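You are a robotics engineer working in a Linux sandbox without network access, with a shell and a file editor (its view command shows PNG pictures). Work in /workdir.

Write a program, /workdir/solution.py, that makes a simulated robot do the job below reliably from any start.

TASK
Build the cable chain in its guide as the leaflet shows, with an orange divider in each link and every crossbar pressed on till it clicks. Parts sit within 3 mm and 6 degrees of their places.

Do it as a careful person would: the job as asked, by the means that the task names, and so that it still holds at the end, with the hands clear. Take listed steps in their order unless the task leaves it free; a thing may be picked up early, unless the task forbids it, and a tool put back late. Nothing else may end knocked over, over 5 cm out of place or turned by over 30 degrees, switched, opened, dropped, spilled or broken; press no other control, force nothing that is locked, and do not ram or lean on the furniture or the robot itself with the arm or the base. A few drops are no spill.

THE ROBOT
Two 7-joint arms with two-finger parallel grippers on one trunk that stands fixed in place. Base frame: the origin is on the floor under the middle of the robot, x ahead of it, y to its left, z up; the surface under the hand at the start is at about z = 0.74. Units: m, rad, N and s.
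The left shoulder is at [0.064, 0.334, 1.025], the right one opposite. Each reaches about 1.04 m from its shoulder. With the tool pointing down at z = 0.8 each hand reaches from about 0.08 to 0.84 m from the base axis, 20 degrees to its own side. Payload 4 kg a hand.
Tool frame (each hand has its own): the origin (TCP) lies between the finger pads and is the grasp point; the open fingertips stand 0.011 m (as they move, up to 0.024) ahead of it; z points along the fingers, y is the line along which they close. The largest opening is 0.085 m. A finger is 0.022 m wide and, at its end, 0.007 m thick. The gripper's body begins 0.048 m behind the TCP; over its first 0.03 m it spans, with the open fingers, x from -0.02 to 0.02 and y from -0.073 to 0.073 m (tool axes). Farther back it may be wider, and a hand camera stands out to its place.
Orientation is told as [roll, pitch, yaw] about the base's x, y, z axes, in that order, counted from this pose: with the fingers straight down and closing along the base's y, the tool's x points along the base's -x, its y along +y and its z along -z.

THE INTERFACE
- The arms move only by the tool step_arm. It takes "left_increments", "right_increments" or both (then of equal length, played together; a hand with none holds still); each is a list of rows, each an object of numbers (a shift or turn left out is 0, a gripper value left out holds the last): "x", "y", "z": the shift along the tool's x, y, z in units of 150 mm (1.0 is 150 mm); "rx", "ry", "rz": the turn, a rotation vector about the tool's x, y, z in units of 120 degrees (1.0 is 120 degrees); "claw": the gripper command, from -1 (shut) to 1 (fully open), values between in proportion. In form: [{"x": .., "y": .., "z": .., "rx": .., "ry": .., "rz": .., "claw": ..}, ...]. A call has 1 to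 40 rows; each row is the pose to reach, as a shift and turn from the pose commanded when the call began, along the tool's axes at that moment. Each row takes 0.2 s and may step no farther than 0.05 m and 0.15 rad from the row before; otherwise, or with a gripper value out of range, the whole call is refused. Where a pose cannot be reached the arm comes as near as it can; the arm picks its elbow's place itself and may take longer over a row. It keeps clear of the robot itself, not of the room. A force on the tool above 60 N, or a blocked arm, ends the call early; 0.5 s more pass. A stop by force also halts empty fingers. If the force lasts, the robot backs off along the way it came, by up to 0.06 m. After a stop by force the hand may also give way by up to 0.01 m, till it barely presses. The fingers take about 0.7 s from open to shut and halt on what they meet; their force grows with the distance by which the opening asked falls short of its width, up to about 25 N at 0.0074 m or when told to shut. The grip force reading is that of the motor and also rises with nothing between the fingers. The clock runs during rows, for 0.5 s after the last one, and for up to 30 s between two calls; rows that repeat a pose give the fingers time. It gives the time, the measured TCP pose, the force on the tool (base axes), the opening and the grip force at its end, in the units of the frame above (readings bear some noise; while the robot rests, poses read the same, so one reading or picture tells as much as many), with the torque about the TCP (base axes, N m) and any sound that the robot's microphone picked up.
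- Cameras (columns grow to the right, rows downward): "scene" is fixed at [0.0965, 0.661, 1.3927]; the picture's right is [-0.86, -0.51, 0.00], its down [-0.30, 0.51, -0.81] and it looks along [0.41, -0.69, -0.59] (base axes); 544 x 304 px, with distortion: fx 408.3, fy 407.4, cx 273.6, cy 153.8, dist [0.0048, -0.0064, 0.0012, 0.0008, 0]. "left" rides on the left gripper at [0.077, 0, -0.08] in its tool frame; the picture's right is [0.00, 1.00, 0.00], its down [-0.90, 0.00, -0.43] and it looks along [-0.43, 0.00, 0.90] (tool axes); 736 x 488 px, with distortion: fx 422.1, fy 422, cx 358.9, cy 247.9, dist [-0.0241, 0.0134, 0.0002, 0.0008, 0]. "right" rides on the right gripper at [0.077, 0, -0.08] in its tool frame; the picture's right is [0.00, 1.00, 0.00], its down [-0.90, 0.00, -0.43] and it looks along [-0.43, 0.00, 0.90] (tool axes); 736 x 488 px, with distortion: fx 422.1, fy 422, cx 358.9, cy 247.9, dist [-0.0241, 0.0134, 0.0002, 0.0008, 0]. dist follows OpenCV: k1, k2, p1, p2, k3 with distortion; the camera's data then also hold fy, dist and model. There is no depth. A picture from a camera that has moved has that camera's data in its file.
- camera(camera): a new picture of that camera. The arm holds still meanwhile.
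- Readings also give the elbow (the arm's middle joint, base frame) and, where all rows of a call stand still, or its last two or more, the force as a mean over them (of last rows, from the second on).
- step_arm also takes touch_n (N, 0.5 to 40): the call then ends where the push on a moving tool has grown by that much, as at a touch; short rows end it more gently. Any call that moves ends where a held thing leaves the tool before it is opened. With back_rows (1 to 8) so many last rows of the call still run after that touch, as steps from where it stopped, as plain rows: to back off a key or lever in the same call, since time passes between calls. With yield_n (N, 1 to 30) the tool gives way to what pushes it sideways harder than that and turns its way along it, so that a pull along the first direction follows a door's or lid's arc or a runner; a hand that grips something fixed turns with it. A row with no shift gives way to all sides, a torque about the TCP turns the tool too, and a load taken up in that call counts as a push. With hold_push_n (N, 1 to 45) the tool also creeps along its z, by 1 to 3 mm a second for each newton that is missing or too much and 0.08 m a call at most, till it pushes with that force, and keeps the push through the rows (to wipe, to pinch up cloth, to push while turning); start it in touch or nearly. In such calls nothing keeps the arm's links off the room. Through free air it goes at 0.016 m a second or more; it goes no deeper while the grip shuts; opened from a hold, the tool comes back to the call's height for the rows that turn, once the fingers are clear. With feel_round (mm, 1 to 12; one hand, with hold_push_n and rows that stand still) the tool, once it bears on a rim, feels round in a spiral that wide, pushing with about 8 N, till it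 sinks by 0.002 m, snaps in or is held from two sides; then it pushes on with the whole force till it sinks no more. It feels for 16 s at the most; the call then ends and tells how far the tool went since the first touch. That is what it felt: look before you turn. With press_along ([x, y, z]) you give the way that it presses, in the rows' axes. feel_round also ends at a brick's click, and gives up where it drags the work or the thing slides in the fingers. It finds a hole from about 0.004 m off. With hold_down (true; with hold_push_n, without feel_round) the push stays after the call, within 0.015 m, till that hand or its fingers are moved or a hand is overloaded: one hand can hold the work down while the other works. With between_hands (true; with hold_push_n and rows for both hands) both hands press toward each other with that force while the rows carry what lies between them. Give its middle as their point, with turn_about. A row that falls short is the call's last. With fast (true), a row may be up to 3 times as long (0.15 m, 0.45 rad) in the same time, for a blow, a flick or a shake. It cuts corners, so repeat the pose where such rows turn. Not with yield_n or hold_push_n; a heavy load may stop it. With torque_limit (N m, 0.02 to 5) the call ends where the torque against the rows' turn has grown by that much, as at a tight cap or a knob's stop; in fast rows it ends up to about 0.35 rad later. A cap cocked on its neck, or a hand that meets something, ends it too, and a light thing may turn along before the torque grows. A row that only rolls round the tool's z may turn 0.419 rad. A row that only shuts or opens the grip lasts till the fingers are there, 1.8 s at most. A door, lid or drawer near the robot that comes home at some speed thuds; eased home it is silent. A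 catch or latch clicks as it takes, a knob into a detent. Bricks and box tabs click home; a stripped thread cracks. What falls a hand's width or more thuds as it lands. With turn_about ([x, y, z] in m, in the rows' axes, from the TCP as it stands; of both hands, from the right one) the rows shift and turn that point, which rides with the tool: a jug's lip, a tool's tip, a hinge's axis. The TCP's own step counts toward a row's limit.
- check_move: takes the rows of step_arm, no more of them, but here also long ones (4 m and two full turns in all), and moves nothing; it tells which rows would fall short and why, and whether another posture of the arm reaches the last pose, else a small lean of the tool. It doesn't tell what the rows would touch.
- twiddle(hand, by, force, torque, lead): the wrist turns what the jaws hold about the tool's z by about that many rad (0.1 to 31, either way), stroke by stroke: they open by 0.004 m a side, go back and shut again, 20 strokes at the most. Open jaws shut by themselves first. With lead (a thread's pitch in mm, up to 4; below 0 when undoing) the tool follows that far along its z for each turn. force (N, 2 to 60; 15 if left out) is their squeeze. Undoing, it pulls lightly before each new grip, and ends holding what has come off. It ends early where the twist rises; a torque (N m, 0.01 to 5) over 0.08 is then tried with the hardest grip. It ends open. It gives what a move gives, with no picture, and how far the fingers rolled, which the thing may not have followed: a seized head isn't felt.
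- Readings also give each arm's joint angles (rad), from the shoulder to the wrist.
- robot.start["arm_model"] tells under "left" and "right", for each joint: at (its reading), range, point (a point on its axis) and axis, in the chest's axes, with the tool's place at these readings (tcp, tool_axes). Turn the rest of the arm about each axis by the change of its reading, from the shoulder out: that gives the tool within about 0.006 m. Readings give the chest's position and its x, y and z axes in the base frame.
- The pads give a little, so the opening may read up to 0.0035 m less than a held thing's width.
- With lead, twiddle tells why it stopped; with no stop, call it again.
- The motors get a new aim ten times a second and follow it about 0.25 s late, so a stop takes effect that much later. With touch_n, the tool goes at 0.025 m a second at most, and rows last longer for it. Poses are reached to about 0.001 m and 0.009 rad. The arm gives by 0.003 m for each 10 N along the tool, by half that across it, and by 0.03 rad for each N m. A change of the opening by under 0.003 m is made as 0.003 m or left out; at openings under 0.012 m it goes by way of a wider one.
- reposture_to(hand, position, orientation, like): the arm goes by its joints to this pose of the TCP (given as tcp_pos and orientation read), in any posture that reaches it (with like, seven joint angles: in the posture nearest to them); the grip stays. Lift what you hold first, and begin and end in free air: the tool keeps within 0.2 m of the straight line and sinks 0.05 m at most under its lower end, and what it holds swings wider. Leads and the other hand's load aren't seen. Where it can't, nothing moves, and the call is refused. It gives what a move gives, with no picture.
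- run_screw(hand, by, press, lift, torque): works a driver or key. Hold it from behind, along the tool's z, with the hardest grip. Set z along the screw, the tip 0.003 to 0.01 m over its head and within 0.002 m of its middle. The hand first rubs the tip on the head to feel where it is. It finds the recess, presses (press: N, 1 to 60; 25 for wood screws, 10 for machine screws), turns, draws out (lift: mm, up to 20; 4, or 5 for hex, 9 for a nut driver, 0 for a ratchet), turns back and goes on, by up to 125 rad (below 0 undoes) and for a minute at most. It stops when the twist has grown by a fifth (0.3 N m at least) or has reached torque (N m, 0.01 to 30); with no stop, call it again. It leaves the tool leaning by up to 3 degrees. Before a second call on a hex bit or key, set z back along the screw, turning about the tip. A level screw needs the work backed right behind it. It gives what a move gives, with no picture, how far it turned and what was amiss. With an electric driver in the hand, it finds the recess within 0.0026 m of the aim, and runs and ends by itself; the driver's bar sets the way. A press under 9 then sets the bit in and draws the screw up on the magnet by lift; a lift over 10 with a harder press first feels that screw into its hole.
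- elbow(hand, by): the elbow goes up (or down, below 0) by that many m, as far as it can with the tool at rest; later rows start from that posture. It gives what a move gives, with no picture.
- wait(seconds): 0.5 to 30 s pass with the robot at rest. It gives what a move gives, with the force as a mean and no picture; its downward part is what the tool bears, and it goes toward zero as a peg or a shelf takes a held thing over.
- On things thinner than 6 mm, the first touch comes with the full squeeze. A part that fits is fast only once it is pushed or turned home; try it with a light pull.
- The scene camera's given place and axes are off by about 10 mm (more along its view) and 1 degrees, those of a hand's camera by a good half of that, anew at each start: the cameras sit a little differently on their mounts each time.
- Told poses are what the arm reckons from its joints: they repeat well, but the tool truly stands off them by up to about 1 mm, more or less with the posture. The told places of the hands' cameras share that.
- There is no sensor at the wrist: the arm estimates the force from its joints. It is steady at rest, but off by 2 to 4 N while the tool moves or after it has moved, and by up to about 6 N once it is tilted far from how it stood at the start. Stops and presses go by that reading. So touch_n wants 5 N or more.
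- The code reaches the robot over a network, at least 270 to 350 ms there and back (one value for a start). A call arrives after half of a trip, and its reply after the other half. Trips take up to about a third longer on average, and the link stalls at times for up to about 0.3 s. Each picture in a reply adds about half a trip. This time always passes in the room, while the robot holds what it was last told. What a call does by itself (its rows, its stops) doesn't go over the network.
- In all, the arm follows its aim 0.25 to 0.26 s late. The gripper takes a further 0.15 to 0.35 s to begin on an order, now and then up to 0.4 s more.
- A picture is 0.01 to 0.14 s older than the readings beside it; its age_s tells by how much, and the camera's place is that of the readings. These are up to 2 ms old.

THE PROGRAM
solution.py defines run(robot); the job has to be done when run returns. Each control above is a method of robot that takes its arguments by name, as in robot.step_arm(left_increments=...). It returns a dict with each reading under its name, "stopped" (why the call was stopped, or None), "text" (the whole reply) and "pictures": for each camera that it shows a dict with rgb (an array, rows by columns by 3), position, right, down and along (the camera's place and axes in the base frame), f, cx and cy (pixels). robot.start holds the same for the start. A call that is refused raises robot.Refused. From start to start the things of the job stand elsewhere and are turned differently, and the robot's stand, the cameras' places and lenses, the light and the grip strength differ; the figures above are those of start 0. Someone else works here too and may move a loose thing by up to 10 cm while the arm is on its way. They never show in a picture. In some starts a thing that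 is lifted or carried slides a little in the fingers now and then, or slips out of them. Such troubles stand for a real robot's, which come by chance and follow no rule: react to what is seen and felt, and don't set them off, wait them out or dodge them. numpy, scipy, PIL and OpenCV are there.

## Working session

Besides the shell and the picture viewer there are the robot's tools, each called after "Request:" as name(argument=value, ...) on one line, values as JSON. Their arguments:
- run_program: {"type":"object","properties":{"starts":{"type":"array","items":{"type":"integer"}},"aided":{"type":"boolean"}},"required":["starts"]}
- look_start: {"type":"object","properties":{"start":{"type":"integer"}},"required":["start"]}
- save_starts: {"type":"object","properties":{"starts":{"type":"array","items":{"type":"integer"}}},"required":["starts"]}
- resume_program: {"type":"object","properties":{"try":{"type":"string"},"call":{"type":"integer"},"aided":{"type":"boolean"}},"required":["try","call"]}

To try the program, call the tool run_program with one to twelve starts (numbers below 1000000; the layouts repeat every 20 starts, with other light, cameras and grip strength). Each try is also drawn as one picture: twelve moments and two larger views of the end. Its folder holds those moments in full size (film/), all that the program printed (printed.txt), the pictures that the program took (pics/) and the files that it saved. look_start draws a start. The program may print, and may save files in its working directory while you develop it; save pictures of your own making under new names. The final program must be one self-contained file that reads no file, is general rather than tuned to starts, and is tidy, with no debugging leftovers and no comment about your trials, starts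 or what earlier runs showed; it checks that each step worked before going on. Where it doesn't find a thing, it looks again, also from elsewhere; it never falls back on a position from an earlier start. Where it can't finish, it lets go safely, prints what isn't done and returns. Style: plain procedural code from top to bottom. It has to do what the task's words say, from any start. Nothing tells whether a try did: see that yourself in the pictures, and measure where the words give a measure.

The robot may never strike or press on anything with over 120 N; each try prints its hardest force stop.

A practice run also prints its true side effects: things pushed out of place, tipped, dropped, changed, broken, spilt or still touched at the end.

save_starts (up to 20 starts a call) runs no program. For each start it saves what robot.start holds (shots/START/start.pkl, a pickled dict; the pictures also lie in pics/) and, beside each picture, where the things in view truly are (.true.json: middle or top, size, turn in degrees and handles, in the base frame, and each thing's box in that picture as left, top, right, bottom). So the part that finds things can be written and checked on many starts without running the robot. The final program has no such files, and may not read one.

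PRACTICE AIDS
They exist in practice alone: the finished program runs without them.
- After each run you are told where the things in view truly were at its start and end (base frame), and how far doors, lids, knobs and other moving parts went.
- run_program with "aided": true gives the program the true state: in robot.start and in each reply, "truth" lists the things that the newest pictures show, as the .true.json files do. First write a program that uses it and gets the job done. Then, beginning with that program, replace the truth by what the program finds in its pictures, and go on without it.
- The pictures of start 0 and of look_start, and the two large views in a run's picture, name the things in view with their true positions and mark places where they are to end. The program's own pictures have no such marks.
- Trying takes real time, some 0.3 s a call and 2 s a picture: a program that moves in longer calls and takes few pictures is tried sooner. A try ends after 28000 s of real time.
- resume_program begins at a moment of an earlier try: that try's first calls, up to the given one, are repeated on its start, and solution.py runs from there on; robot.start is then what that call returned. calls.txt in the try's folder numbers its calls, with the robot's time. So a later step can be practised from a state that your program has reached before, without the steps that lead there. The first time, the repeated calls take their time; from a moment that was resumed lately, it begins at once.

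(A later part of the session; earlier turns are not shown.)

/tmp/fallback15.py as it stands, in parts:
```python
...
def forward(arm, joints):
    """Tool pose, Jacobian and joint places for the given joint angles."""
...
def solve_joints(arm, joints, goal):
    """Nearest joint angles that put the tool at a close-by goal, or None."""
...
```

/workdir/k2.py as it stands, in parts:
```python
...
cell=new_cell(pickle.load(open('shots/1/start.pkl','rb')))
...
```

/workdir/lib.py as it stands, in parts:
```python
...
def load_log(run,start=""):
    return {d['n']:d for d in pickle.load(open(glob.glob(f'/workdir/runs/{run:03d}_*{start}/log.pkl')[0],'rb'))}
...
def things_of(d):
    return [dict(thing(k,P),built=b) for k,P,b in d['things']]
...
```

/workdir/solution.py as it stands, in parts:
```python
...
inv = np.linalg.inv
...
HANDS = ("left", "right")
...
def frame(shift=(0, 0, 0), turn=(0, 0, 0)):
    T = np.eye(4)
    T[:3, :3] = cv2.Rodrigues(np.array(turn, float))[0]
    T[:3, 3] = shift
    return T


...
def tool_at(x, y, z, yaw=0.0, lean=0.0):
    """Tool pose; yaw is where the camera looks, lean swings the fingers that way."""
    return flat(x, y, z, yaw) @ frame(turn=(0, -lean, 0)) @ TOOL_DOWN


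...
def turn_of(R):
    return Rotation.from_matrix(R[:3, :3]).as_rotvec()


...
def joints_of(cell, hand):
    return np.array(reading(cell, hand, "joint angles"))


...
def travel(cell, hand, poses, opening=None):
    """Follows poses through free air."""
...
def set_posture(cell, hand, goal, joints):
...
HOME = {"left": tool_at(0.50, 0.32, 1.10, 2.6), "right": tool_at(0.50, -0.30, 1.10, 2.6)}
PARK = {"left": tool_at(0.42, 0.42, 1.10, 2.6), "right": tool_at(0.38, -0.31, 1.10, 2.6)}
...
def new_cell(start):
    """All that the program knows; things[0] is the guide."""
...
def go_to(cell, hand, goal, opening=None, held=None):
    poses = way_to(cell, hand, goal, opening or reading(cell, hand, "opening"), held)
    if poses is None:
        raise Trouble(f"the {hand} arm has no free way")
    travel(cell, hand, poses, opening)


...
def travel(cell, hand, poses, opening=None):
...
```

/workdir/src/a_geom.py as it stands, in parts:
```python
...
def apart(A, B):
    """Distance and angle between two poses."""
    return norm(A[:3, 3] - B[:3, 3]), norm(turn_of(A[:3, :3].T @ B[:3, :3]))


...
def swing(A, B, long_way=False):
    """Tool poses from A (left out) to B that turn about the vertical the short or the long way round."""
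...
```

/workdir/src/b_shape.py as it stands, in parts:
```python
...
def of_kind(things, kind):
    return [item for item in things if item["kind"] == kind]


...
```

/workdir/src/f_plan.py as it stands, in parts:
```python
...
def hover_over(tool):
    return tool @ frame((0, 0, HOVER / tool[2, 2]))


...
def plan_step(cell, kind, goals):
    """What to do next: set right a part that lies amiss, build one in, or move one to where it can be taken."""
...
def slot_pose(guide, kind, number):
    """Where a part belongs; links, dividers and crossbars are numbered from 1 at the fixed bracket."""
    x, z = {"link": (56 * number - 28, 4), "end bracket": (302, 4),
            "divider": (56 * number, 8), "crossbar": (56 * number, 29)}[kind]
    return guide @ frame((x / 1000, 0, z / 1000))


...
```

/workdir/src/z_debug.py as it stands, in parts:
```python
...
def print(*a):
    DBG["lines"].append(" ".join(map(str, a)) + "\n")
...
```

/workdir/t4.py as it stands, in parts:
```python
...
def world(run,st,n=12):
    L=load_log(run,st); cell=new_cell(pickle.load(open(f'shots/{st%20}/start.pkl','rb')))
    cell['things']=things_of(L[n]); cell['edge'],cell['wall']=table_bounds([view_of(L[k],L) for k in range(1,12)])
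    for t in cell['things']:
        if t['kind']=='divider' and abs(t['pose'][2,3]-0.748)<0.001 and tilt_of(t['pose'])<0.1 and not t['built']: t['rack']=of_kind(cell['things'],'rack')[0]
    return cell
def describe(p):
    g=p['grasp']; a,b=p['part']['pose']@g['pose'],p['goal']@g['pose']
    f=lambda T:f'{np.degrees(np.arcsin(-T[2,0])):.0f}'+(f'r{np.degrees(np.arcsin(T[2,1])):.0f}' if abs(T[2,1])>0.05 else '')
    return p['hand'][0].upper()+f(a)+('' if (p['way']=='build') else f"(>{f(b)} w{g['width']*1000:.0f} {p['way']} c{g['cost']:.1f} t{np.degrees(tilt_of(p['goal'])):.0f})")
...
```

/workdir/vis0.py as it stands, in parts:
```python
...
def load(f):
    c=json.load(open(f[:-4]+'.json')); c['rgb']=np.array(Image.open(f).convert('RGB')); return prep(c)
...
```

```bash
cd /workdir; cat lib.py t4.py k2.py /tmp/ed.py; ls runs | tail -30
```

```text
import glob,pickle,time,json,sys
exec(''.join(open(f).read() for f in sorted(glob.glob('/workdir/src/[a-y]*.py'))))
from PIL import Image
np.set_printoptions(precision=3,suppress=True,linewidth=200)
STARTS=[1,17,20,22,23,25,27,30,34,35,36,39]
def survey_data(s):
    return pickle.load(open(glob.glob(f'/workdir/runs/00[89]_start{s}/survey.pkl')[0],'rb'))
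def survey_views(s):
    import os
    D=survey_data(s); f=f'/workdir/v/mount{s}.pkl'
    if not os.path.exists(f): pickle.dump({h:true_mount([make_view(v['pic'],0.085,MOUNT) for v in D if v['hand']==h]) for h in HANDS},open(f,'wb'))
    m=pickle.load(open(f,'rb'))
    return [make_view(v['pic'],0.085,m[v['hand']]) for v in D]
def truth_of(s):
    T={}
    L=[t for c in ('scene','left','right') for t in json.load(open(f'/workdir/shots/{s%20}/pics/000_{c}.true.json'))['things']]
    try: L+=[t for v in survey_data(s) for t in v['truth']]
    except Exception: pass
    N={'chain link':'link','end bracket':'end bracket','crossbar':'crossbar','divider rest':'rack','divider':'divider','chain leaflet':'leaflet'}
    for t in L:
        if t['name'] in N: T[(N[t['name']],tuple(np.round(t['centre'][:2],2)))]=t
    out=[]
    for k,t in T.items():
        P=flat(t['centre'][0],t['centre'][1],0.748 if k[0]=='divider' else 0.74,np.radians(t['yaw']))
        if k[0]=='leaflet': P=P@frame((0,-0.0965,0))
        if not any(o['kind']==k[0] and apart(o['pose'],P)[0]<0.005 for o in out): out.append(thing(k[0],P))
    return out
def draw(view,items,crop=None,sc=1,others=None,col=(255,255,0),size=None):
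    im=(255*np.clip(view['colour']*[0.35,0.5,0.38],0,1)**0.8).astype(np.uint8)
    pts=[project(view,it['pose'],*outline(view,it,items if others is None else others))[0] for it in items]
    if crop is None: crop=(0,0,im.shape[1],im.shape[0])
    if isinstance(crop,int):
        A=np.vstack(pts); crop=(max(0,int(A[:,0].min())-crop),max(0,int(A[:,1].min())-crop),int(A[:,0].max())+crop,int(A[:,1].max())+crop)
    im=im[crop[1]:crop[3],crop[0]:crop[2]]
    if size: sc=size/max(im.shape[:2])
    im=cv2.resize(im,None,fx=sc,fy=sc,interpolation=cv2.INTER_CUBIC)
    for uv in pts:
        for u,v in (uv-crop[:2]+0.5)*sc-0.5: cv2.circle(im,(int(round(u*16)),int(round(v*16))),12,col,-1,cv2.LINE_AA,4)
    return im[::-1,::-1]
def sheet(ims,cols,out='/workdir/v/a.png'):
    w=max(i.shape[1] for i in ims);h=max(i.shape[0] for i in ims)
    W=np.zeros((h*((len(ims)+cols-1)//cols),w*cols,3),np.uint8)
    for k,i in enumerate(ims): W[(k//cols)*h:(k//cols)*h+i.shape[0],(k%cols)*w:(k%cols)*w+i.shape[1]]=i if i.ndim==3 else i[...,None]
    Image.fromarray(W).save(out)
def load_log(run,start=""):
    return {d['n']:d for d in pickle.load(open(glob.glob(f'/workdir/runs/{run:03d}_*{start}/log.pkl')[0],'rb'))}
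def view_of(d,L=None):
    m=d['mount']
    if m is None: m=next(e['mount'] for e in L.values() if e['hand']==d['hand'] and e['mount'] is not None)
    return make_view(d['pic'],d['opening'],m)
def things_of(d):
    return [dict(thing(k,P),built=b) for k,P,b in d['things']]
def show(d,crop=None,sc=1,L=None,size=None,world=False):
    v=view_of(d,L); its=[thing(n[1],n[2]) for n in d['notes'] if n[0]!='seat']
    if world: its+=things_of(d)
    return draw(v,its,crop,sc,size=size)
from lib import *
def world(run,st,n=12):
    L=load_log(run,st); cell=new_cell(pickle.load(open(f'shots/{st%20}/start.pkl','rb')))
    cell['things']=things_of(L[n]); cell['edge'],cell['wall']=table_bounds([view_of(L[k],L) for k in range(1,12)])
    for t in cell['things']:
        if t['kind']=='divider' and abs(t['pose'][2,3]-0.748)<0.001 and tilt_of(t['pose'])<0.1 and not t['built']: t['rack']=of_kind(cell['things'],'rack')[0]
    return cell
def describe(p):
    g=p['grasp']; a,b=p['part']['pose']@g['pose'],p['goal']@g['pose']
    f=lambda T:f'{np.degrees(np.arcsin(-T[2,0])):.0f}'+(f'r{np.degrees(np.arcsin(T[2,1])):.0f}' if abs(T[2,1])>0.05 else '')
    return p['hand'][0].upper()+f(a)+('' if (p['way']=='build') else f"(>{f(b)} w{g['width']*1000:.0f} {p['way']} c{g['cost']:.1f} t{np.degrees(tilt_of(p['goal'])):.0f})")
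def play(cell,tag,kinds=NEEDED):
    out='';t0=time.time()
    for t in cell['things']:
        if t['kind']=='divider' and abs(t['pose'][2,3]-0.748)<0.001: t['rack']=1
    for kind,n in [(a,k+1) for a,c in NEEDED.items() for k in range(c)]:
        G=slot_pose(cell['things'][0]['pose'],kind,n); goals=[G]+([G@flat(0,0,0,np.pi)] if kind in('divider','crossbar') else [])
        if kind not in kinds:
            next(t for t in cell['things'] if t['kind']==kind and not t['built']).update(pose=G,built=True); continue
        for tr in range(5):
            p=plan_step(cell,kind,goals)
            if not p: out+=f' {kind[0]}{n}:NONE{[t["pose"][:2,3].round(2).tolist() for t in cell["things"] if t["kind"]==kind and not t["built"]]}'; break
            out+=f' {p["part"]["kind"][0]}{n}:'+describe(p)
            part=p['part']; part['pose']=p['goal']; part['built']=(p['way']=='build')
            if (p['way']=='build'): break
            part['pose']=on_table(part['shape'],settled(part['shape'],part['pose']),*middle_of(part)[:2])
    print(tag,f'{time.time()-t0:.0f}s',out,flush=True)
if __name__=='__main__':
  W=pickle.load(open('worlds.pkl','rb'))
  for s in map(int,sys.argv[1:]):
    if s>=1000: cell=world(15,s)
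    else:
        cell=new_cell(pickle.load(open(f'shots/{s%20}/start.pkl','rb')))
        cell['things']=[thing(k,P) for k,P in W[s][0]]; cell['edge'],cell['wall']=W[s][1]
        rack=cell['things'][2]['pose']; cell['things']+=[thing('divider',rack@frame((0,0.042*k,0.008))) for k in range(-2,3)]
    play(cell,s)
from lib import *
M=pickle.load(open('runs/020_start1/moves.pkl','rb'))
cell=new_cell(pickle.load(open('shots/1/start.pkl','rb')))
D=[]
for a,b in zip(M,M[1:]):
    if b['name']!='step_arm': D.append(None); continue
    h=[k for k in HANDS if k+'_increments' in b['args']][0]; arm=cell['arms'][h]; rows=b['args'][h+'_increments']
    q0,q1=a[h][0],b[h][0]; T0=forward(arm,q0)[0]; q=q0
    for r in rows:
        T=T0@frame(np.array([r['x'],r['y'],r['z']])*0.15,np.array([r['rx'],r['ry'],r['rz']])*np.radians(120))
        for U in between(forward(arm,q)[0],T,0.01,0.04): qq=solve_joints(arm,q,U); q=q if qq is None else qq
    J=forward(arm,q1)[1]; n=np.linalg.svd(J)[2][-1]; n*=np.sign(n[2])
    D.append(dict(h=h,q0=q0,q1=q1,q=q,n=n,rows=len(rows),e=n@(q1-q),dt=b['t']-a['t'],T0=T0,T1=forward(arm,q1)[0],el=(forward(arm,q1)[2][3]-forward(arm,q)[2][3])))
if __name__=='__main__':
  for d in D[6:int(sys.argv[1])]:
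    if d is None: print('--'); continue
    print(d['h'][0],d['rows'],f"{d['dt']:.1f}",d['q1'].round(2),'dq',(d['q1']-d['q0']).round(2),'null err',round(d['e'],3),(d['el']*1000).round(0))
def sub(f,a,b):
    s=open('/workdir/src/'+f).read()
    assert s.count(a)==1,(f,a,s.count(a))
    open('/workdir/src/'+f,'w').write(s.replace(a,b))
def cut(f,a,b,new):
    s=open('/workdir/src/'+f).read()
    i=s.index(a); j=s.index(b,i+1) if b else len(s)
    open('/workdir/src/'+f,'w').write(s[:i]+new+s[j:])
010_start0
011_start0
012_start0
013_start0
013_start12
013_start6
013_start8
014_start46
014_start51
014_start52
014_start55
015_start1000
015_start1002
015_start1004
015_start1007
015_start1009
015_start1010
015_start1011
015_start1013
016_start14
017_start40
017_start42
017_start49
017_start53
018_start62
018_start65
018_start73
018_start78
019_start65
020_start1
```

```bash
cd /workdir; cat mkexp.py; python - <<'E'
from k2 import *
print(len(D))
for i,d in enumerate(D):
    if d is None: print('--'); continue
    if abs(d['e'])>0.03 or apart(d['T1'],forward(cell['arms'][d['h']],d['q'])[0])[0]>0.003: print(i,d['h'][0],d['rows'],f"{d['dt']:.1f}",d['q1'].round(2),'dq',(d['q1']-d['q0']).round(2),'null err',round(d['e'],3),(d['el']*1000).round(0))
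print(cell['arms']['right']['range'].T, cell['arms']['left']['range'].T)
E
```

```text
"""mkexp.py RUN PICTURE_NO body.py : builds solution.py with the logged state as literals"""
from lib import *
run,n,body=int(sys.argv[1]),int(sys.argv[2]),sys.argv[3]
L=load_log(run); d=L[n]
folder=glob.glob(f'/workdir/runs/{run:03d}_*')[0]
call=[l for l in open(folder+'/calls.txt') if 'camera' in l][n-1].split()[0]
start=int(folder.split('start')[1])
st=pickle.load(open(f'shots/{start%20}/start.pkl','rb'))
mounts={e['hand']:e['mount'].tolist() for e in L.values() if e['mount'] is not None}
src=''.join(open(f).read() for f in sorted(glob.glob('/workdir/src/[a-z]*.py')))
src+=f'''
def restore(robot):
    cell=new_cell({ {k:st[k] for k in ('arm_model','chest axes','chest position')} !r})
    cell.update(robot=robot,reply=robot.start,held=None)
    cell['aim']={{h:measured(cell,h) for h in HANDS}}
    cell['mounts']={{h:np.array(m) for h,m in {mounts!r}.items()}}
    cell['things']=[dict(thing(k,np.array(P)),built=b) for k,P,b in {[(k,P.tolist(),b) for k,P,b in d['things']]!r}]
    return cell
NOTES={[(x[0],x[1],*[np.array(y).tolist() for y in x[2:]]) for x in d['notes']]!r}
'''+open(body).read()
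open('solution.py','w').write(src); print('resume',folder.split('/')[-1],'call',int(call)-1)
319
--
2 l 8 2.4 [ 0.06  0.35 -0.27  1.26  0.09  1.53  2.82] dq [-0.53 -0.08  0.07 -0.19 -0.05  0.24  0.63] null err -0.038 [ 1.  3. -0.]
--
--
--
--
33 r 2 1.2 [ 0.59  0.49 -0.06  1.61  0.03  1.05  0.51] dq [ 0.09  0.02  0.09 -0.04 -0.05  0.02 -0.26] null err 0.038 [-2.  3.  0.]
--
41 r 18 4.4 [ 0.35  0.43 -0.26  1.73  0.13  1.    1.31] dq [ 0.05  0.12 -0.61  0.4   0.24 -0.52  1.82] null err -0.043 [ 3. -2. -1.]
--
53 r 2 1.3 [ 1.04  0.83  0.68  1.1  -0.49  1.36  1.17] dq [-0.01  0.08 -0.1  -0.22  0.03  0.08  0.09] null err -0.034 [ 2. -4.  2.]
55 r 4 3.0 [ 0.83  1.05  0.41  0.03 -0.4   2.06  1.04] dq [-0.2   0.09 -0.21 -0.77  0.09  0.56 -0.22] null err -0.246 [ 14.  -4. -11.]
--
58 r 4 3.1 [ 0.83  1.04  0.47  0.04 -0.47  2.06  1.05] dq [-0.2   0.09 -0.15 -0.75  0.03  0.55 -0.21] null err -0.151 [11. -4. -8.]
--
64 r 2 1.3 [ 0.    0.75 -0.43  1.28 -0.    1.44 -0.83] dq [-0.01 -0.05  0.01  0.09 -0.09 -0.11 -0.22] null err -0.031 [ 1. -3. -1.]
--
--
--
--
--
121 r 2 1.3 [ 0.72  0.39  0.69  1.52 -0.14  1.45  0.65] dq [ 0.05  0.   -0.03  0.05  0.05 -0.04  0.17] null err 0.036 [-1.  4. -1.]
125 r 2 1.2 [0.9  0.33 0.47 1.81 0.16 1.15 1.14] dq [ 0.07 -0.02 -0.03  0.09  0.08 -0.1   0.1 ] null err 0.034 [-2.  2. -0.]
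129 r 2 1.2 [1.12 0.49 0.34 1.71 0.24 1.13 1.07] dq [ 0.07  0.15  0.02 -0.25 -0.13  0.18 -0.13] null err 0.035 [-1.  2. -1.]
132 r 4 1.7 [1.1  0.76 0.35 0.71 0.06 1.97 0.85] dq [-0.05 -0.06 -0.01 -0.39  0.04  0.42  0.07] null err -0.039 [ 1. -4.  2.]
--
145 r 2 2.0 [ 1.74  1.45  1.89  1.82 -1.21  1.08 -0.21] dq [-0.01  0.21  0.26  0.07 -0.47  0.15  0.52] null err 0.751 [   9.   36. -126.]
146 r 2 1.2 [ 1.74  1.4   1.85  1.87 -1.43  1.01  0.16] dq [-0.   -0.05 -0.04  0.06 -0.22 -0.07  0.36] null err 0.063 [  3.   2. -10.]
--
157 r 4 2.8 [ 0.51  0.77  0.43  0.72 -0.09  2.05  0.54] dq [-0.11 -0.08 -0.14 -0.39  0.11  0.42 -0.05] null err -0.197 [  3. -16.   5.]
--
167 r 4 2.8 [0.3  0.75 0.13 0.73 0.   2.05 0.25] dq [-0.35 -0.19 -0.82 -0.38  0.51  0.3  -0.36] null err -1.04 [ -0. -78.  32.]
--
--
189 r 2 2.0 [ 0.36  0.88  0.44  1.24 -1.1   1.46  2.12] dq [ 0.04  0.01 -0.    0.05 -0.04 -0.02  0.04] null err 0.032 [ 1.  3. -2.]
--
205 r 4 2.6 [1.14 0.92 0.34 0.37 0.1  2.04 1.11] dq [-0.17 -0.07 -0.36 -0.46  0.31  0.41 -0.04] null err -0.475 [-15. -20.  37.]
--
--
215 l 2 1.9 [-0.18  0.98 -1.14  1.29  0.43  0.92  0.81] dq [ 0.08  0.18 -0.06 -0.12  0.04  0.01  0.15] null err -0.033 [ 1.  2. -3.]
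--
223 l 18 4.5 [-0.22  1.23 -1.27  1.08  0.4   1.12  1.23] dq [ 0.31  0.8  -0.39 -0.22  0.08 -0.44  0.99] null err 0.033 [-1.  0.  3.]
--
--
--
250 l 2 1.2 [-0.51  0.41 -0.92  1.4   0.3   1.4   0.32] dq [-0.    0.   -0.09  0.1  -0.01 -0.16  0.07] null err -0.031 [ 4.  4. -2.]
262 l 4 2.3 [-0.84  0.92 -1.5   1.43  0.2   1.27  1.2 ] dq [-0.   -0.19 -0.15 -0.24 -0.14  0.3  -0.09] null err -0.005 [ 3. -1. -1.]
--
--
271 l 2 1.2 [ 0.6   0.61  0.67  1.23 -0.18  1.5   1.18] dq [ 0.04  0.08 -0.03 -0.03  0.04 -0.03  0.13] null err 0.03 [-0. -3. -1.]
275 l 2 1.3 [0.79 0.7  0.51 1.39 0.09 1.09 1.62] dq [ 0.08 -0.08 -0.03  0.15  0.06 -0.15  0.14] null err 0.031 [-2. -3. -1.]
278 l 1 1.0 [0.88 0.52 0.37 1.68 0.24 0.78 1.94] dq [ 0.02 -0.04 -0.01  0.06  0.01 -0.07  0.08] null err 0.03 [-4. -1.  1.]
--
282 l 1 1.0 [0.88 0.52 0.37 1.67 0.24 0.78 1.94] dq [ 0.02 -0.03 -0.01  0.04  0.01 -0.06  0.09] null err 0.033 [-1. -3. -1.]
--
--
300 l 2 1.2 [ 0.74  0.48  0.97  1.39 -0.39  1.58  0.02] dq [ 0.05  0.05  0.07  0.01 -0.07  0.02 -0.22] null err 0.03 [ 0. -3. -1.]
316 l 4 4.5 [ 0.7   1.03 -0.48  0.18  0.01  2.05 -1.42] dq [-0.3   0.01 -1.26 -0.64  0.97  0.3  -0.5 ] null err -1.612 [11. 24. 13.]
--
[[-3.054 -2.199 -3.054  0.035 -3.054 -2.042 -3.054]
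 [ 3.054  2.199  3.054  2.531  3.054  2.042  3.054]] [[-3.054 -2.199 -3.054  0.035 -3.054 -2.042 -3.054]
 [ 3.054  2.199  3.054  2.531  3.054  2.042  3.054]]
```

```bash
cd /workdir; ls runs/019_start65 runs/018_start65; cat runs/019_start65/printed.txt | head -60; tail -12 runs/018_start65/calls.txt | cut -c1-250; tail -20 runs/018_start65/full.txt; cat k1.py
```

```text
runs/018_start65:
calls.txt
film
film.png
full.txt
log.pkl
pics
printed.txt
solution.py

runs/019_start65:
calls.txt
film
film.png
printed.txt
solution.py
[0.6505, -0.1486, 0.8325] [0.011, 0.77, -1.55] [-0.281, 1.047, -0.45, 1.264, -0.469, 0.97, 1.911] [0.4069, -0.4361, 1.2371] stopped in row 12 (right hand): the arm was blocked (upper arm on something outside); the commanded pose is now the measured one
178 488.8 s reposture_to
179 493.1 s step_arm
180 493.4 s camera
181 495.0 s step_arm
182 500.4 s step_arm
183 502.5 s step_arm
184 504.5 s step_arm
185 508.6 s step_arm
186 510.0 s step_arm
187 511.7 s step_arm
188 513.4 s step_arm
189 515.8 s step_arm
  #39 held [-0.39  0.01  0.14 -0.02  0.32  0.07] 0.56 0.0579
   seat [ 0.35 -0.12 -0.46 -0.   -0.    0.  ]
   feel 8 short 2.3 off [ 0.33 -0.49] F [-0.2, 0.5, 6.0]  
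  #40 seated 0.56 [ 0.06  0.22 -0.14 -0.12  0.37 -0.04]
== t445 link at [ 0.47 -0.13] right lean 0 build
  #41 spot True [ 0.35  0.11 -0.03] 0.66
   feel 8 short 0.1 off [-0.23  0.15] F [-0.4, 1.3, 2.0]  
  #42 held [-1.87  0.04 -3.42  0.1   5.42  0.05] 0.56 0.0579
   seat [ 0.48  0.44 -0.21 -0.   -0.    0.  ]
   feel 8 short 1.8 off [-0.41  0.36] F [0.3, 4.6, 3.5] stop 
  #43 seated 0.56 [-0.72 -0.47 -0.23 -0.05  0.37 -0.37]
== t484 end bracket at [0.78 0.25] right lean -45 build
  #44 spot True [ 1.63 -0.26 -0.17] 0.73
   feel 8 short 0.1 off [-0.06  0.24] F [2.3, 1.4, 1.3]  
end bracket 1: the right arm was stopped: stopped in row 12 (right hand): the arm was blocked (upper arm on something outside); the commanded pose is now the measured one
the right arm has no free way
the right arm has no free way
the right arm was stopped: stopped in row 4 (right hand): the arm was blocked (upper arm on something outside); the commanded pose is now the measured one
Stopped: the right hand cannot be taken out of the way.
Not done: end bracket 1, divider 1, divider 2, divider 3, divider 4, divider 5, crossbar 1, crossbar 2, crossbar 3, crossbar 4, crossbar 5
import pickle,re,numpy as np
from vis0 import *
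st=pickle.load(open('shots/0/start.pkl','rb'))
def fk(h,q):
    m=st['arm_model'][h]; R=np.eye(3); t=np.array(st['chest position']); A=[];P=[]
    for a,p,d in zip(np.array(m['axis']),np.array(m['point']),q-np.array(m['at'])):
        A.append(R@a);P.append(R@p+t); r=Rot.from_rotvec(a/np.linalg.norm(a)*d).as_matrix(); t=t+R@(p-r@p); R=R@r
    T=np.eye(4);T[:3,:3]=R@Rot.from_matrix(np.array(m['tool_axes']).T).as_matrix();T[:3,3]=R@m['tcp']+t
    return T,np.array(A),np.array(P)
def follow(h,q,T1,W=np.ones(7)):
    T0=fk(h,q)[0]; w=Rot.from_matrix(T1[:3,:3]@T0[:3,:3].T).as_rotvec()
    for s in np.linspace(0,1,41)[1:]:
        for it in range(2):
            T,A,P=fk(h,q); J=np.vstack([np.cross(A,T[:3,3]-P).T,A.T])
            e=np.r_[T0[:3,3]+(T1[:3,3]-T0[:3,3])*s-T[:3,3],Rot.from_matrix(Rot.from_rotvec(w*s).as_matrix()@T0[:3,:3]@T[:3,:3].T).as_rotvec()]
            q=q+W*(np.linalg.pinv(J*W)@e)
    return q
for run in ('002','006','003'):
  last={h:np.array(st[h+'_joint angles']) for h in('left','right')}
  for n,l in enumerate(open(f'runs/{run}_start0/printed.txt')):
    m=re.match(r'(left|right) t .* to \[(.*?)\] err \[(.*?)\].* J (\[.*?\])',l)
    if not m or (run=='003' and not 19<n<34): 
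        if m: last[m[1]]=np.array(eval(m[4]))
        continue
    h=m[1];q=np.array(eval(m[4])); T=fk(h,q)[0]; p=np.array(m[2].split(),float)+np.array(m[3].split(),float)/1000
    g=follow(h,last[h],T)
    print(h,'fk',((T[:3,3]-p)*1000).round(1),'dq',(q-last[h]).round(2)[[0,2,4,6]],'pred err',(q-g).round(2)[[0,2,4,6]]); last[h]=q
```

```bash
cd /workdir; cat > t10.py <<'E'
from t4 import *
L=load_log(18,65); d=L[44]
cell=world(18,65,44)
cell['things']=things_of(L[43]); 
for t in cell['things']:
    if t['kind']=='divider': t['rack']=of_kind(cell['things'],'rack')[0]
l=[t for t in of_kind(cell['things'],'link') if not t['built']]
for t in l: t.update(built=True,pose=slot_pose(cell['things'][0]['pose'],'link',5))
G=slot_pose(cell['things'][0]['pose'],'end bracket',1)
p=plan_step(cell,'end bracket',[G]); print(describe(p), cell['wall'], G[:3,3])
arm=cell['arms'][p['hand']]; q=p['posture']
pick=p['part']['pose']@p['grasp']['pose']
for name,poses in (('appr',p['approach']),('down',swing(hover_over(pick),pick)+swing(pick,p['lifted'])),('carry',p['carry'])):
    print(name)
    for T in poses:
        q0=q; q=solve_joints(arm,q,T); _,J,pts=forward(arm,q); print(T[:3,3].round(3),q.round(2),pts[3].round(2),abs(q-q0).max().round(2),np.linalg.svd(J)[1][-1].round(3))
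E
python t10.py
```

```text
R-45 -0.48500000000000354 [ 0.653 -0.162  0.744]
appr
[ 0.514 -0.267  1.084] [ 0.95  0.61  1.47  1.38 -0.61  1.62 -0.05] [ 0.21 -0.14  1.37] 0.08 0.147
[ 0.528 -0.234  1.067] [ 1.02  0.64  1.46  1.4  -0.64  1.54 -0.05] [ 0.2  -0.12  1.36] 0.08 0.152
[ 0.542 -0.202  1.051] [ 1.07  0.68  1.44  1.42 -0.66  1.46 -0.05] [ 0.2  -0.1   1.35] 0.08 0.156
[ 0.556 -0.169  1.035] [ 1.12  0.71  1.42  1.42 -0.7   1.39 -0.04] [ 0.19 -0.08  1.34] 0.08 0.159
[ 0.571 -0.136  1.018] [ 1.16  0.75  1.39  1.43 -0.73  1.31 -0.03] [ 0.19 -0.07  1.33] 0.08 0.162
[ 0.585 -0.103  1.002] [ 1.18  0.79  1.37  1.42 -0.77  1.24 -0.01] [ 0.18 -0.05  1.32] 0.08 0.163
[ 0.599 -0.071  0.986] [ 1.21  0.84  1.33  1.41 -0.81  1.16  0.01] [ 0.18 -0.04  1.3 ] 0.08 0.163
[ 0.613 -0.038  0.97 ] [ 1.22  0.88  1.3   1.4  -0.85  1.09  0.03] [ 0.18 -0.03  1.29] 0.08 0.162
[ 0.627 -0.005  0.953] [ 1.23  0.92  1.26  1.38 -0.89  1.01  0.06] [ 0.18 -0.02  1.28] 0.08 0.159
[0.641 0.028 0.937] [ 1.23  0.96  1.23  1.35 -0.94  0.94  0.09] [ 0.19 -0.01  1.26] 0.08 0.154
[0.655 0.06  0.921] [ 1.22  1.    1.18  1.32 -0.98  0.86  0.13] [0.19 0.   1.25] 0.07 0.148
[0.669 0.093 0.904] [ 1.21  1.05  1.14  1.27 -1.03  0.79  0.17] [0.2  0.01 1.23] 0.07 0.14
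[0.683 0.126 0.888] [ 1.19  1.09  1.09  1.22 -1.08  0.71  0.22] [0.21 0.02 1.21] 0.07 0.13
[0.698 0.159 0.872] [ 1.17  1.14  1.05  1.16 -1.13  0.64  0.27] [0.22 0.02 1.2 ] 0.07 0.119
[0.712 0.191 0.855] [ 1.13  1.19  1.    1.08 -1.17  0.58  0.33] [0.23 0.02 1.18] 0.08 0.106
[0.726 0.224 0.839] [ 1.1   1.25  0.95  0.99 -1.22  0.52  0.39] [0.25 0.02 1.15] 0.09 0.093
down
[0.745 0.235 0.818] [ 1.05  1.33  0.98  0.86 -1.2   0.55  0.3 ] [0.27 0.02 1.12] 0.13 0.086
[0.764 0.245 0.796] [ 1.    1.41  1.02  0.7  -1.17  0.58  0.19] [0.29 0.02 1.09] 0.16 0.074
[0.783 0.256 0.774] [ 0.92  1.5   1.09  0.48 -1.13  0.63  0.02] [ 0.32 -0.    1.05] 0.21 0.054
[0.783 0.256 0.802] [ 0.93  1.46  1.1   0.49 -1.12  0.67  0.03] [ 0.32 -0.    1.06] 0.04 0.056
[0.783 0.256 0.829] [ 0.93  1.43  1.11  0.49 -1.11  0.7   0.02] [ 0.32 -0.    1.08] 0.04 0.056
carry
[0.771 0.218 0.829] [ 0.95  1.3   0.9   0.81 -1.26  0.58  0.52] [ 0.3  -0.01  1.13] 0.5 0.083
[0.759 0.18  0.829] [ 0.88  1.19  0.71  1.01 -1.4   0.53  0.95] [ 0.31 -0.03  1.18] 0.43 0.089
[0.747 0.142 0.829] [ 0.79  1.11  0.57  1.16 -1.51  0.54  1.3 ] [ 0.33 -0.07  1.21] 0.35 0.095
[0.736 0.105 0.829] [ 0.7   1.05  0.5   1.26 -1.57  0.62  1.56] [ 0.34 -0.1   1.23] 0.26 0.106
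[0.724 0.067 0.829] [ 0.61  1.02  0.47  1.33 -1.59  0.72  1.75] [ 0.36 -0.13  1.24] 0.18 0.122
[0.712 0.029 0.829] [ 0.53  1.    0.46  1.38 -1.56  0.83  1.88] [ 0.37 -0.15  1.25] 0.13 0.137
[ 0.7   -0.009  0.829] [ 0.45  0.99  0.46  1.4  -1.51  0.95  1.99] [ 0.38 -0.18  1.25] 0.12 0.15
[ 0.688 -0.047  0.829] [ 0.37  0.99  0.46  1.39 -1.45  1.06  2.08] [ 0.39 -0.21  1.25] 0.11 0.158
[ 0.677 -0.084  0.829] [ 0.3   1.    0.47  1.37 -1.38  1.17  2.15] [ 0.4  -0.23  1.25] 0.11 0.163
[ 0.665 -0.122  0.829] [ 0.23  1.02  0.47  1.34 -1.3   1.28  2.23] [ 0.41 -0.26  1.24] 0.11 0.163
[ 0.653 -0.16   0.829] [ 0.16  1.04  0.48  1.28 -1.23  1.39  2.29] [ 0.42 -0.28  1.24] 0.1 0.16
```

```bash
cd /workdir; grep -v '^   ' runs/018_start62/full.txt | tail -32 | cut -c1-260; echo; grep -v '^   ' runs/018_start78/full.txt | tail -24 | cut -c1-260
```

```text
divider 1: TEST DROP at row 10/17 [0.51 0.01]
stock ends at 42 missing ['divider'] wall -0.485
  #42 anyhow divider 11v 0.64 [0.526, -0.074, 0.742] tilt 90 true off [-0.37  0.69  0.  ] tilt 90
  #46 anyhow divider 4v 0.84 [0.526, -0.074, 0.742] tilt 90 true off [-0.28  0.84  0.  ] tilt 90
== t534 divider at [ 0.51 -0.08] right lean -0 move w20 tilt 90>90 lean>-0 to [ 0.45 -0.  ]
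  #47 spot True [ 0. -0.  0.] 0.81
stock ends at 58 missing ['divider'] wall -0.485
not found: divider
stock ends at 69 missing ['divider'] wall -0.485
not found: divider
stock ends at 80 missing ['divider'] wall -0.485
not found: divider
== t787 divider at [ 0.63 -0.29] right lean -8 build
  #81 spot True [-0.07  0.23  0.05] 0.76
  #82 held [-1.3  -0.35  0.02  0.   -0.31  0.09] 0.72 0.004
  #83 seated 0.75 [ 1.16  0.19  1.4   0.27 -0.19 -0.12]
== t835 divider at [ 0.58 -0.3 ] right lean -0 build
  #84 spot True [ 0.03  0.23 -0.01] 0.73
divider 2: TEST DROP at row 5/12 [ 0.52 -0.05]
stock ends at 95 missing ['divider', 'divider'] wall -0.485
  #95 anyhow divider 11v 0.57 [0.467, 0.001, 0.742] tilt 90 true off [-0.15  0.91  0.  ] tilt 90
  #95 anyhow divider 11v 0.50 [0.527, -0.169, 0.755] tilt 180 true off [-0.33 -0.06 -0.5 ] tilt 0
  #99 anyhow divider 4v 0.85 [0.467, 0.001, 0.742] tilt 90 true off [0.48 0.58 0.  ] tilt 90
  #99 anyhow divider 11v 0.50 [0.527, -0.169, 0.755] tilt 180 true off [-0.33 -0.06 -0.5 ] tilt 0
  #103 anyhow divider 4v 0.78 [0.527, -0.169, 0.755] tilt 180 true off [ 0.1  -0.02 -0.5 ] tilt 0
== t1022 divider at [0.48 0.  ] right lean 45 turn w20 tilt 90>0 lean>-45 to [ 0.47 -0.  ]
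divider 2: the right arm fell short
the right arm fell short
the right arm fell short
the right arm fell short
Stopped: the right hand cannot be taken out of the way.
Not done: divider 2, divider 3, divider 4, divider 5, crossbar 1, crossbar 2, crossbar 3, crossbar 4, crossbar 5

== t348 divider at [ 0.54 -0.27] right lean 0 build
  #30 spot True [ 0.01 -0.04 -0.06] 0.69
divider 1: TEST DROP at row 8/15 [0.41 0.01]
stock ends at 41 missing ['divider'] wall -0.488
  #41 anyhow divider 11v 0.61 [0.408, -0.088, 0.755] tilt 180 true off [ 0.17 -1.47 -0.5 ] tilt 0
  #45 anyhow divider 4v 0.80 [0.409, -0.088, 0.755] tilt 180 true off [ 0.88 -0.61 -0.5 ] tilt 0
== t490 divider at [ 0.41 -0.09] right lean 37 turn w20 tilt 180>90 lean>-53 to [ 0.38 -0.07]
  #46 spot True [-0.  0.  0.] 0.77
stock ends at 57 missing ['divider'] wall -0.488
  #57 anyhow divider 11v 0.74 [0.39, -0.081, 0.742] tilt 90 true off [-0.73 -1.25  0.  ] tilt 90
  #61 anyhow divider 4v 0.86 [0.391, -0.08, 0.742] tilt 90 true off [ 0.13 -0.45  0.01] tilt 90
== t653 divider at [ 0.4  -0.09] right lean -45 turn w20 tilt 90>0 lean>45 to [ 0.39 -0.  ]
  #62 spot True [0. 0. 0.] 0.73
stock ends at 73 missing ['divider'] wall -0.488
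  #73 anyhow divider 11v 0.68 [0.401, 0.002, 0.75] tilt 90 true off [ 0.06 -0.58  0.  ] tilt 90
  #77 anyhow divider 4v 0.82 [0.401, 0.003, 0.75] tilt 90 true off [-0.37 -0.36  0.  ] tilt 90
== t821 divider at [0.42 0.  ] left lean -45 turn w4 tilt 90>0 lean>45 to [0.39 0.  ]
  #78 spot True [ 0.  0. -0.] 0.73
divider 1: the left arm was stopped: stopped in row 1 (left hand): the arm was blocked (arm near the robot's body); the commanded pose is now the measured one
the left arm was stopped: stopped in row 1 (left hand): the arm was blocked (arm near the robot's body); the commanded pose is now the measured one
the left arm was stopped: stopped in row 1 (left hand): the arm was blocked (arm near the robot's body); the commanded pose is now the measured one
the left arm was stopped: stopped in row 1 (left hand): the arm was blocked (arm near the robot's body); the commanded pose is now the measured one
Stopped: the left hand cannot be taken out of the way.
Not done: divider 1, divider 2, divider 3, divider 4, divider 5, crossbar 1, crossbar 2, crossbar 3, crossbar 4, crossbar 5
```

```bash
cd /workdir; cat runs/018_start73/full.txt | cut -c1-200 | awk 'NR<=22 || !/^   /' | tail -120; python - <<'E'
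import pickle
s=pickle.load(open('/workdir/shots/1/start.pkl','rb'))
print(s['arm_model']['right']); print([k for k in s])
E
```

```text
stock ends at 11 missing [] wall -0.485
stock ends at 11 missing [] wall -0.485
== t83 link at [0.41 0.17] left lean -0 build
  #12 spot True [-0.35  0.23 -0.  ] 0.64
   feel 8 short -0.4 off [-0.11 -0.07] F [0.5, -1.0, -0.3]  
  #13 held [ 0.37  0.05  0.14  0.12  0.01 -0.11] 0.64 0.058
   seat [ 0.25  0.21  0.13  0.    0.   -0.  ]
   feel 8 short 13.2 off [-0.05  0.14] F [-0.2, 0.7, 2.0] stop 
   feel 8 short 13.3 off [0.45 0.14] F [0.6, -0.6, 1.6] stop 
   feel 8 short 13.2 off [-0.45  0.44] F [0.4, 0.3, 1.0] stop 
   feel 8 short 13.1 off [0.05 0.24] F [0.3, -0.6, 1.5] stop 
   feel 8 short 13.1 off [0.65 0.24] F [0.5, -1.2, 0.8] stop 
   feel 8 short 12.9 off [-1.15  0.04] F [-0.8, -0.9, 1.4] stop 
   feel 8 short 12.9 off [ 0.35 -0.16] F [0.8, -0.7, 1.0] stop 
   feel 8 short 13.1 off [-0.05 -0.16] F [0.2, 0.0, 0.7] stop 
   feel 8 short 13.0 off [0.25 0.14] F [-0.9, 0.1, 1.3] stop 
   feel 8 short 12.9 off [-0.55  0.04] F [0.7, -0.4, 2.3] stop 
   feel 8 short 13.2 off [0.55 0.04] F [1.4, -0.8, 1.2] stop 
   feel 8 short 12.7 off [-1.25  0.34] F [-1.7, 1.8, 0.3] stop 
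link 1: the link does not go in
   feel 7 short 3.4 off [0.39 0.33] F [-0.9, -1.6, 1.1] stop 
stock ends at 24 missing ['link'] wall -0.485
  #24 anyhow link 11v 0.56 [0.409, 0.174, 0.757] tilt 0 true off [-0.23 -0.26  0.01] tilt 0
  #28 anyhow link 4v 0.41 [0.415, 0.117, 0.76] tilt 4 true off [-0.27  1.79  3.28] tilt 0
== t311 link at [0.42 0.12] left lean -4 turn w58 tilt 4>0 lean>-0 to [0.41 0.16]
  #29 spot True [-0. -0.  0.] 0.24
stock ends at 40 missing ['link'] wall -0.485
  #40 anyhow link 11v 0.56 [0.413, 0.161, 0.757] tilt 0 true off [-0.23 -0.14  0.01] tilt 0
  #44 anyhow link 4v 0.66 [0.413, 0.161, 0.757] tilt 0 true off [-0.24 -0.26  0.  ] tilt 0
== t459 link at [0.41 0.16] left lean -0 build
  #45 spot True [-0.13 -0.25  0.  ] 0.64
  #46 held [ 0.19  0.05  0.4   0.09 -0.13 -0.04] 0.63 0.058
link 1: the link does not go in
stock ends at 57 missing ['link'] wall -0.485
  #57 anyhow link 11v 0.59 [0.413, 0.16, 0.757] tilt 0 true off [-0.06 -0.6   0.  ] tilt 0
  #61 anyhow link 4v 0.68 [0.413, 0.161, 0.757] tilt 0 true off [ 0.02 -0.45  0.01] tilt 0
== t675 link at [0.52 0.11] left lean 0 build
  #62 spot True [-0.32  0.06  0.08] 0.6
  #63 held [ 0.09  0.09 -0.1   0.16 -0.22  0.08] 0.63 0.058
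  #64 seated 0.60 [-0.03 -0.33  0.09 -0.08  0.23 -0.04]
== t742 link at [ 0.42 -0.01] left lean -0 build
  #65 spot True [-0.15 -0.11 -0.  ] 0.64
  #66 held [ 0.47  0.02 -0.32  0.02 -0.01 -0.05] 0.62 0.058
  #67 seated 0.59 [ 0.05  0.62 -0.05 -0.01  0.12  0.12]
== t788 link at [ 0.43 -0.12] left lean 0 build
  #68 spot True [ 0.04  0.35 -0.04] 0.65
  #69 held [-0.05  0.07 -0.39  0.02  0.02  0.23] 0.61 0.058
  #70 seated 0.58 [ 0.18 -0.15  0.03 -0.01 -0.08 -0.23]
== t829 link at [ 0.4  -0.21] right lean -0 build
  #71 spot True [ 0.03 -0.51 -0.  ] 0.62
  #72 held [-0.09  0.01 -0.15  0.12  0.01  0.03] 0.6 0.058
  #73 seated 0.61 [ 0.21  0.4  -0.05  0.08  0.05 -0.13]
== t867 link at [0.41 0.16] right lean -0 build
  #74 spot True [ 0.07 -0.23 -0.01] 0.61
  #75 held [0.01 0.04 0.57 0.13 0.   0.16] 0.58 0.058
  #76 seated 0.61 [ 0.18  0.15  0.07  0.09  0.15 -0.05]
== t905 end bracket at [0.48 0.28] left lean -15 build
  #77 spot True [-0.03  0.2  -0.1 ] 0.73
  #78 held [-0.28  0.09 -0.51 -0.03  0.56  0.15] 0.61 0.058
  #79 seated 0.65 [ 0.24  0.05 -1.04 -0.29  0.42  0.03]
== t942 divider at [ 0.67 -0.28] right lean -8 build
  #80 spot True [-0.21  0.24 -0.03] 0.75
divider 1: TEST DROP at row 1/17 [ 0.55 -0.28]
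stock ends at 91 missing ['divider'] wall -0.485
not found: divider
stock ends at 102 missing ['divider'] wall -0.485
not found: divider
stock ends at 113 missing ['divider'] wall -0.485
not found: divider
== t1166 divider at [ 0.63 -0.28] right lean -8 build
  #114 spot True [-0.17  0.32  0.02] 0.78
divider 1: the divider has slipped
stock ends at 126 missing ['divider'] wall -0.485
not found: divider
stock ends at 137 missing ['divider'] wall -0.485
not found: divider
stock ends at 148 missing ['divider'] wall -0.485
not found: divider
== t1414 divider at [ 0.63 -0.28] right lean 7 build
  #149 spot True [-0.04  0.11  0.04] 0.66
  #150 held [ 1.25 -0.    0.05 -0.   -0.48 -0.03] 0.58 0.0039
  #151 seated 0.74 [-1.48 -0.42  1.57  0.22  1.09  0.26]
== t1458 divider at [ 0.58 -0.28] right lean 0 build
  #152 spot True [-0.15 -0.08 -0.04] 0.32
divider 2: TEST DROP at row 0/12 [ 0.53 -0.23]
stock ends at 163 missing ['divider', 'divider'] wall -0.485
  #163 anyhow divider 11v 0.27 [0.576, -0.295, 0.755] tilt 0 true off [-23.8  -13.39  -0.5 ] tilt 70
  #167 anyhow divider 4v 0.87 [0.572, -0.325, 0.742] tilt 90 true off [ 0.82 -0.2   0.01] tilt 90
not found: divider
stock ends at 178 missing ['divider', 'divider'] wall -0.485
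  #178 anyhow divider 11v 0.34 [0.57, -0.325, 0.746] tilt 91 true off [-1.46 -0.45  4.48] tilt 90
  #182 anyhow divider 4v 0.75 [0.572, -0.325, 0.742] tilt 90 true off [ 0.87 -0.47  0.01] tilt 90
not found: divider
stock ends at 193 missing ['divider', 'divider'] wall -0.485
not found: divider, divider
== t1760 divider at [ 0.54 -0.29] right lean -0 build
  #194 spot True [-0.16  0.18 -0.  ] 0.41
  #195 held [-0.45  0.21  0.09 -0.   -0.03 -0.1 ] 0.65 0.0039
  #196 seated 0.78 [ 0.93 -0.23  2.55 -0.24 -0.8   0.48]
== t1810 divider at [ 0.5  -0.29] right lean -0 build
  #197 spot True [-0.13  0.14  0.06] 0.42
divider 3: TEST DROP at row 0/10 [ 0.5  -0.22]
stock ends at 208 missing ['divider', 'divider', 'divider'] wall -0.485
not found: divider, divider, divider
stock ends at 219 missing ['divider', 'divider', 'divider'] wall -0.485
  #219 anyhow divider 11v 0.25 [0.571, -0.288, 0.763] tilt 133 true off [-28.61  -6.29   8.37] tilt 70
  #223 anyhow divider 4v 0.89 [0.572, -0.325, 0.742] tilt 90 true off [ 0.71 -0.36  0.  ] tilt 90
not found: divider, divider
stock ends at 234 missing ['divider', 'divider', 'divider'] wall -0.485
not found: divider, divider, divider
Stopped: no divider can be reached.
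Not done: divider 3, divider 4, divider 5, crossbar 1, crossbar 2, crossbar 3, crossbar 4, crossbar 5
{'at': [0.55833, 0.16563, 1.09554, 1.58912, -0.14643, 1.4769, -2.596], 'range': [[-3.05433, 3.05433], [-2.19911, 2.19911], [-3.05433, 3.05433], [0.03491, 2.53073], [-3.05433, 3.05433], [-2.04204, 2.04204], [-3.05433, 3.05433]], 'point': [[0.06, -0.33, -0.1284], [0.0628, -0.3346, 0.0], [0.0956, -0.3216, 0.2075], [0.1282, -0.2978, 0.4141], [0.3088, -0.4001, 0.3936], [0.3991, -0.4546, 0.3837], [0.3991, -0.4547, 0.2163]], 'axis': [[0.0, 0.0, 1.0], [-0.5297, 0.8482, 0.0], [-0.1398, -0.0873, -0.9863], [0.5016, 0.8526, -0.1466], [-0.851, 0.5167, 0.0935], [0.5189, 0.8549, -0.0012], [0.0004, 0.0012, 1.0]], 'slides': [False, False, False, False, False, False, False], 'tcp': [0.399, -0.4549, 0.0742], 'tool_axes': [[-1.0, -0.0001, 0.0004], [-0.0001, 1.0, -0.0012], [-0.0004, -0.0012, -1.0]]}
['stopped', 'text', 'time_s', 'left_tcp_pos', 'left_orientation', 'left_contact_force', 'left_torque', 'left_opening', 'left_grip_force', 'left_joint angles', 'left_elbow', 'right_tcp_pos', 'right_orientation', 'right_contact_force', 'right_torque', 'right_opening', 'right_grip_force', 'right_joint angles', 'right_elbow', 'chest position', 'chest axes', 'pictures', 'arm_model']
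```

```bash
cd /workdir; cat > e2.py <<'E'
def rows_of(begin, poses):
    return [dict(zip(("x","y","z","rx","ry","rz"), np.r_[(inv(begin)@T)[:3,3]/0.15, turn_of(inv(begin)@T)/np.radians(120)].tolist())) for T in poses]
def run(robot):
    import builtins, pickle
    P=builtins.print
    cell=dict(new_cell(robot.start),robot=robot)
    for hand, y in (("right", -0.3), ("left", 0.22)):
        start = cell["aim"][hand]
        travel(cell, hand, swing(start, frame((0.5, y, 1.1) - start[:3, 3]) @ start))
        set_posture(cell, hand, HOME[hand], cell["postures"][hand][0])
        go_to(cell, hand, PARK[hand])
    rng=np.random.default_rng(1); out=[]
    for hand in HANDS:
        set_posture(cell, hand, HOME[hand], cell["postures"][hand][0])
        arm=cell['arms'][hand]; n=0
        while n<350:
            goal=tool_at(rng.uniform(0.28,0.55),rng.uniform(-0.35,0.35),rng.uniform(0.75,0.85),rng.uniform(-np.pi,np.pi),rng.uniform(-1.05,1.05))
            poses=swing(HOME[hand],goal,rng.random()<0.2); q=joints_of(cell,hand); Q=[]
            for T in poses:
                q=solve_joints(arm,q,T)
                if q is None or q[3]<0.3 or abs(q[5])<0.25 or (q<arm['range'][:,0]+0.08).any() or (q>arm['range'][:,1]-0.08).any(): q=None; break
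                Q.append(q)
            if q is None or len(poses)>40: continue
            n+=1
            try: r=robot.check_move(**{hand+'_increments':rows_of(cell['aim'][hand],poses)})
            except robot.Refused as e: P(e); continue
            if n<3: P(r)
            out.append((hand,poses,Q,{k:v for k,v in r.items()}))
        go_to(cell, hand, PARK[hand])
    pickle.dump(out,open('probe.pkl','wb'))
E
cat src/[a-y]*.py e2.py > solution.py
```

```text
(no output)
```

Request:
run_program(starts=[1])

```text
start 1: the program ran to its end; ended at 268 s after 710 calls; force stops 0; side effects: none; picture: runs/021_start1/film.png
truly, at the start (base frame, m): chain link middle [0.527, 0.176, 0.757], turned 133.0 degrees; divider middle [0.506, -0.388, 0.763], turned -88.0 degrees; chain link middle [0.784, 0.081, 0.757], turned -79.0 degrees; divider middle [0.548, -0.387, 0.763], turned -88.0 degrees; chain link middle [0.526, -0.151, 0.757], turned 50.0 degrees; divider middle [0.59, -0.385, 0.763], turned -88.0 degrees; chain link middle [0.527, -0.021, 0.757], turned -163.0 degrees; divider middle [0.632, -0.384, 0.763], turned -88.0 degrees; chain link middle [0.561, -0.271, 0.757], turned -18.0 degrees; divider middle [0.674, -0.382, 0.763], turned -88.0 degrees; end bracket middle [0.698, 0.247, 0.757], turned -160.0 degrees; crossbar middle [0.567, -0.462, 0.747], turned 86.0 degrees; crossbar middle [0.473, -0.529, 0.747], turned -165.0 degrees; crossbar middle [0.737, -0.406, 0.747], turned -157.0 degrees; crossbar middle [0.653, -0.275, 0.748], turned -18.0 degrees; crossbar middle [0.9, -0.516, 0.747], turned 54.0 degrees
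truly, at the end (base frame, m): chain link middle [0.527, 0.176, 0.757], turned 133.0 degrees; chain link middle [0.784, 0.081, 0.757], turned -79.0 degrees; divider middle [0.548, -0.387, 0.763], turned -88.0 degrees; chain link middle [0.526, -0.151, 0.757], turned 50.0 degrees; divider middle [0.59, -0.385, 0.763], turned -88.0 degrees; chain link middle [0.527, -0.021, 0.757], turned -163.0 degrees; divider middle [0.632, -0.384, 0.763], turned -88.0 degrees; chain link middle [0.561, -0.271, 0.757], turned -18.0 degrees; divider middle [0.674, -0.382, 0.763], turned -88.0 degrees; end bracket middle [0.698, 0.247, 0.757], turned -160.0 degrees; crossbar middle [0.567, -0.462, 0.747], turned 86.0 degrees; crossbar middle [0.473, -0.529, 0.747], turned -165.0 degrees; crossbar middle [0.737, -0.406, 0.747], turned -157.0 degrees; crossbar middle [0.653, -0.275, 0.748], turned -18.0 degrees; oak sample middle [0.558, 0.34, 0.748], turned -4.0 degrees; divider rest middle [0.59, -0.385, 0.748], turned -88.0 degrees
{'stopped': None, 'text': 'every row is in reach', 'every row is in reach': '', 'pictures': {}}
{'stopped': None, 'text': 'every row is in reach', 'every row is in reach': '', 'pictures': {}}
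{'stopped': None, 'text': 'every row is in reach', 'every row is in reach': '', 'pictures': {}}
{'stopped': None, 'text': 'every row is in reach', 'every row is in reach': '', 'pictures': {}}
```

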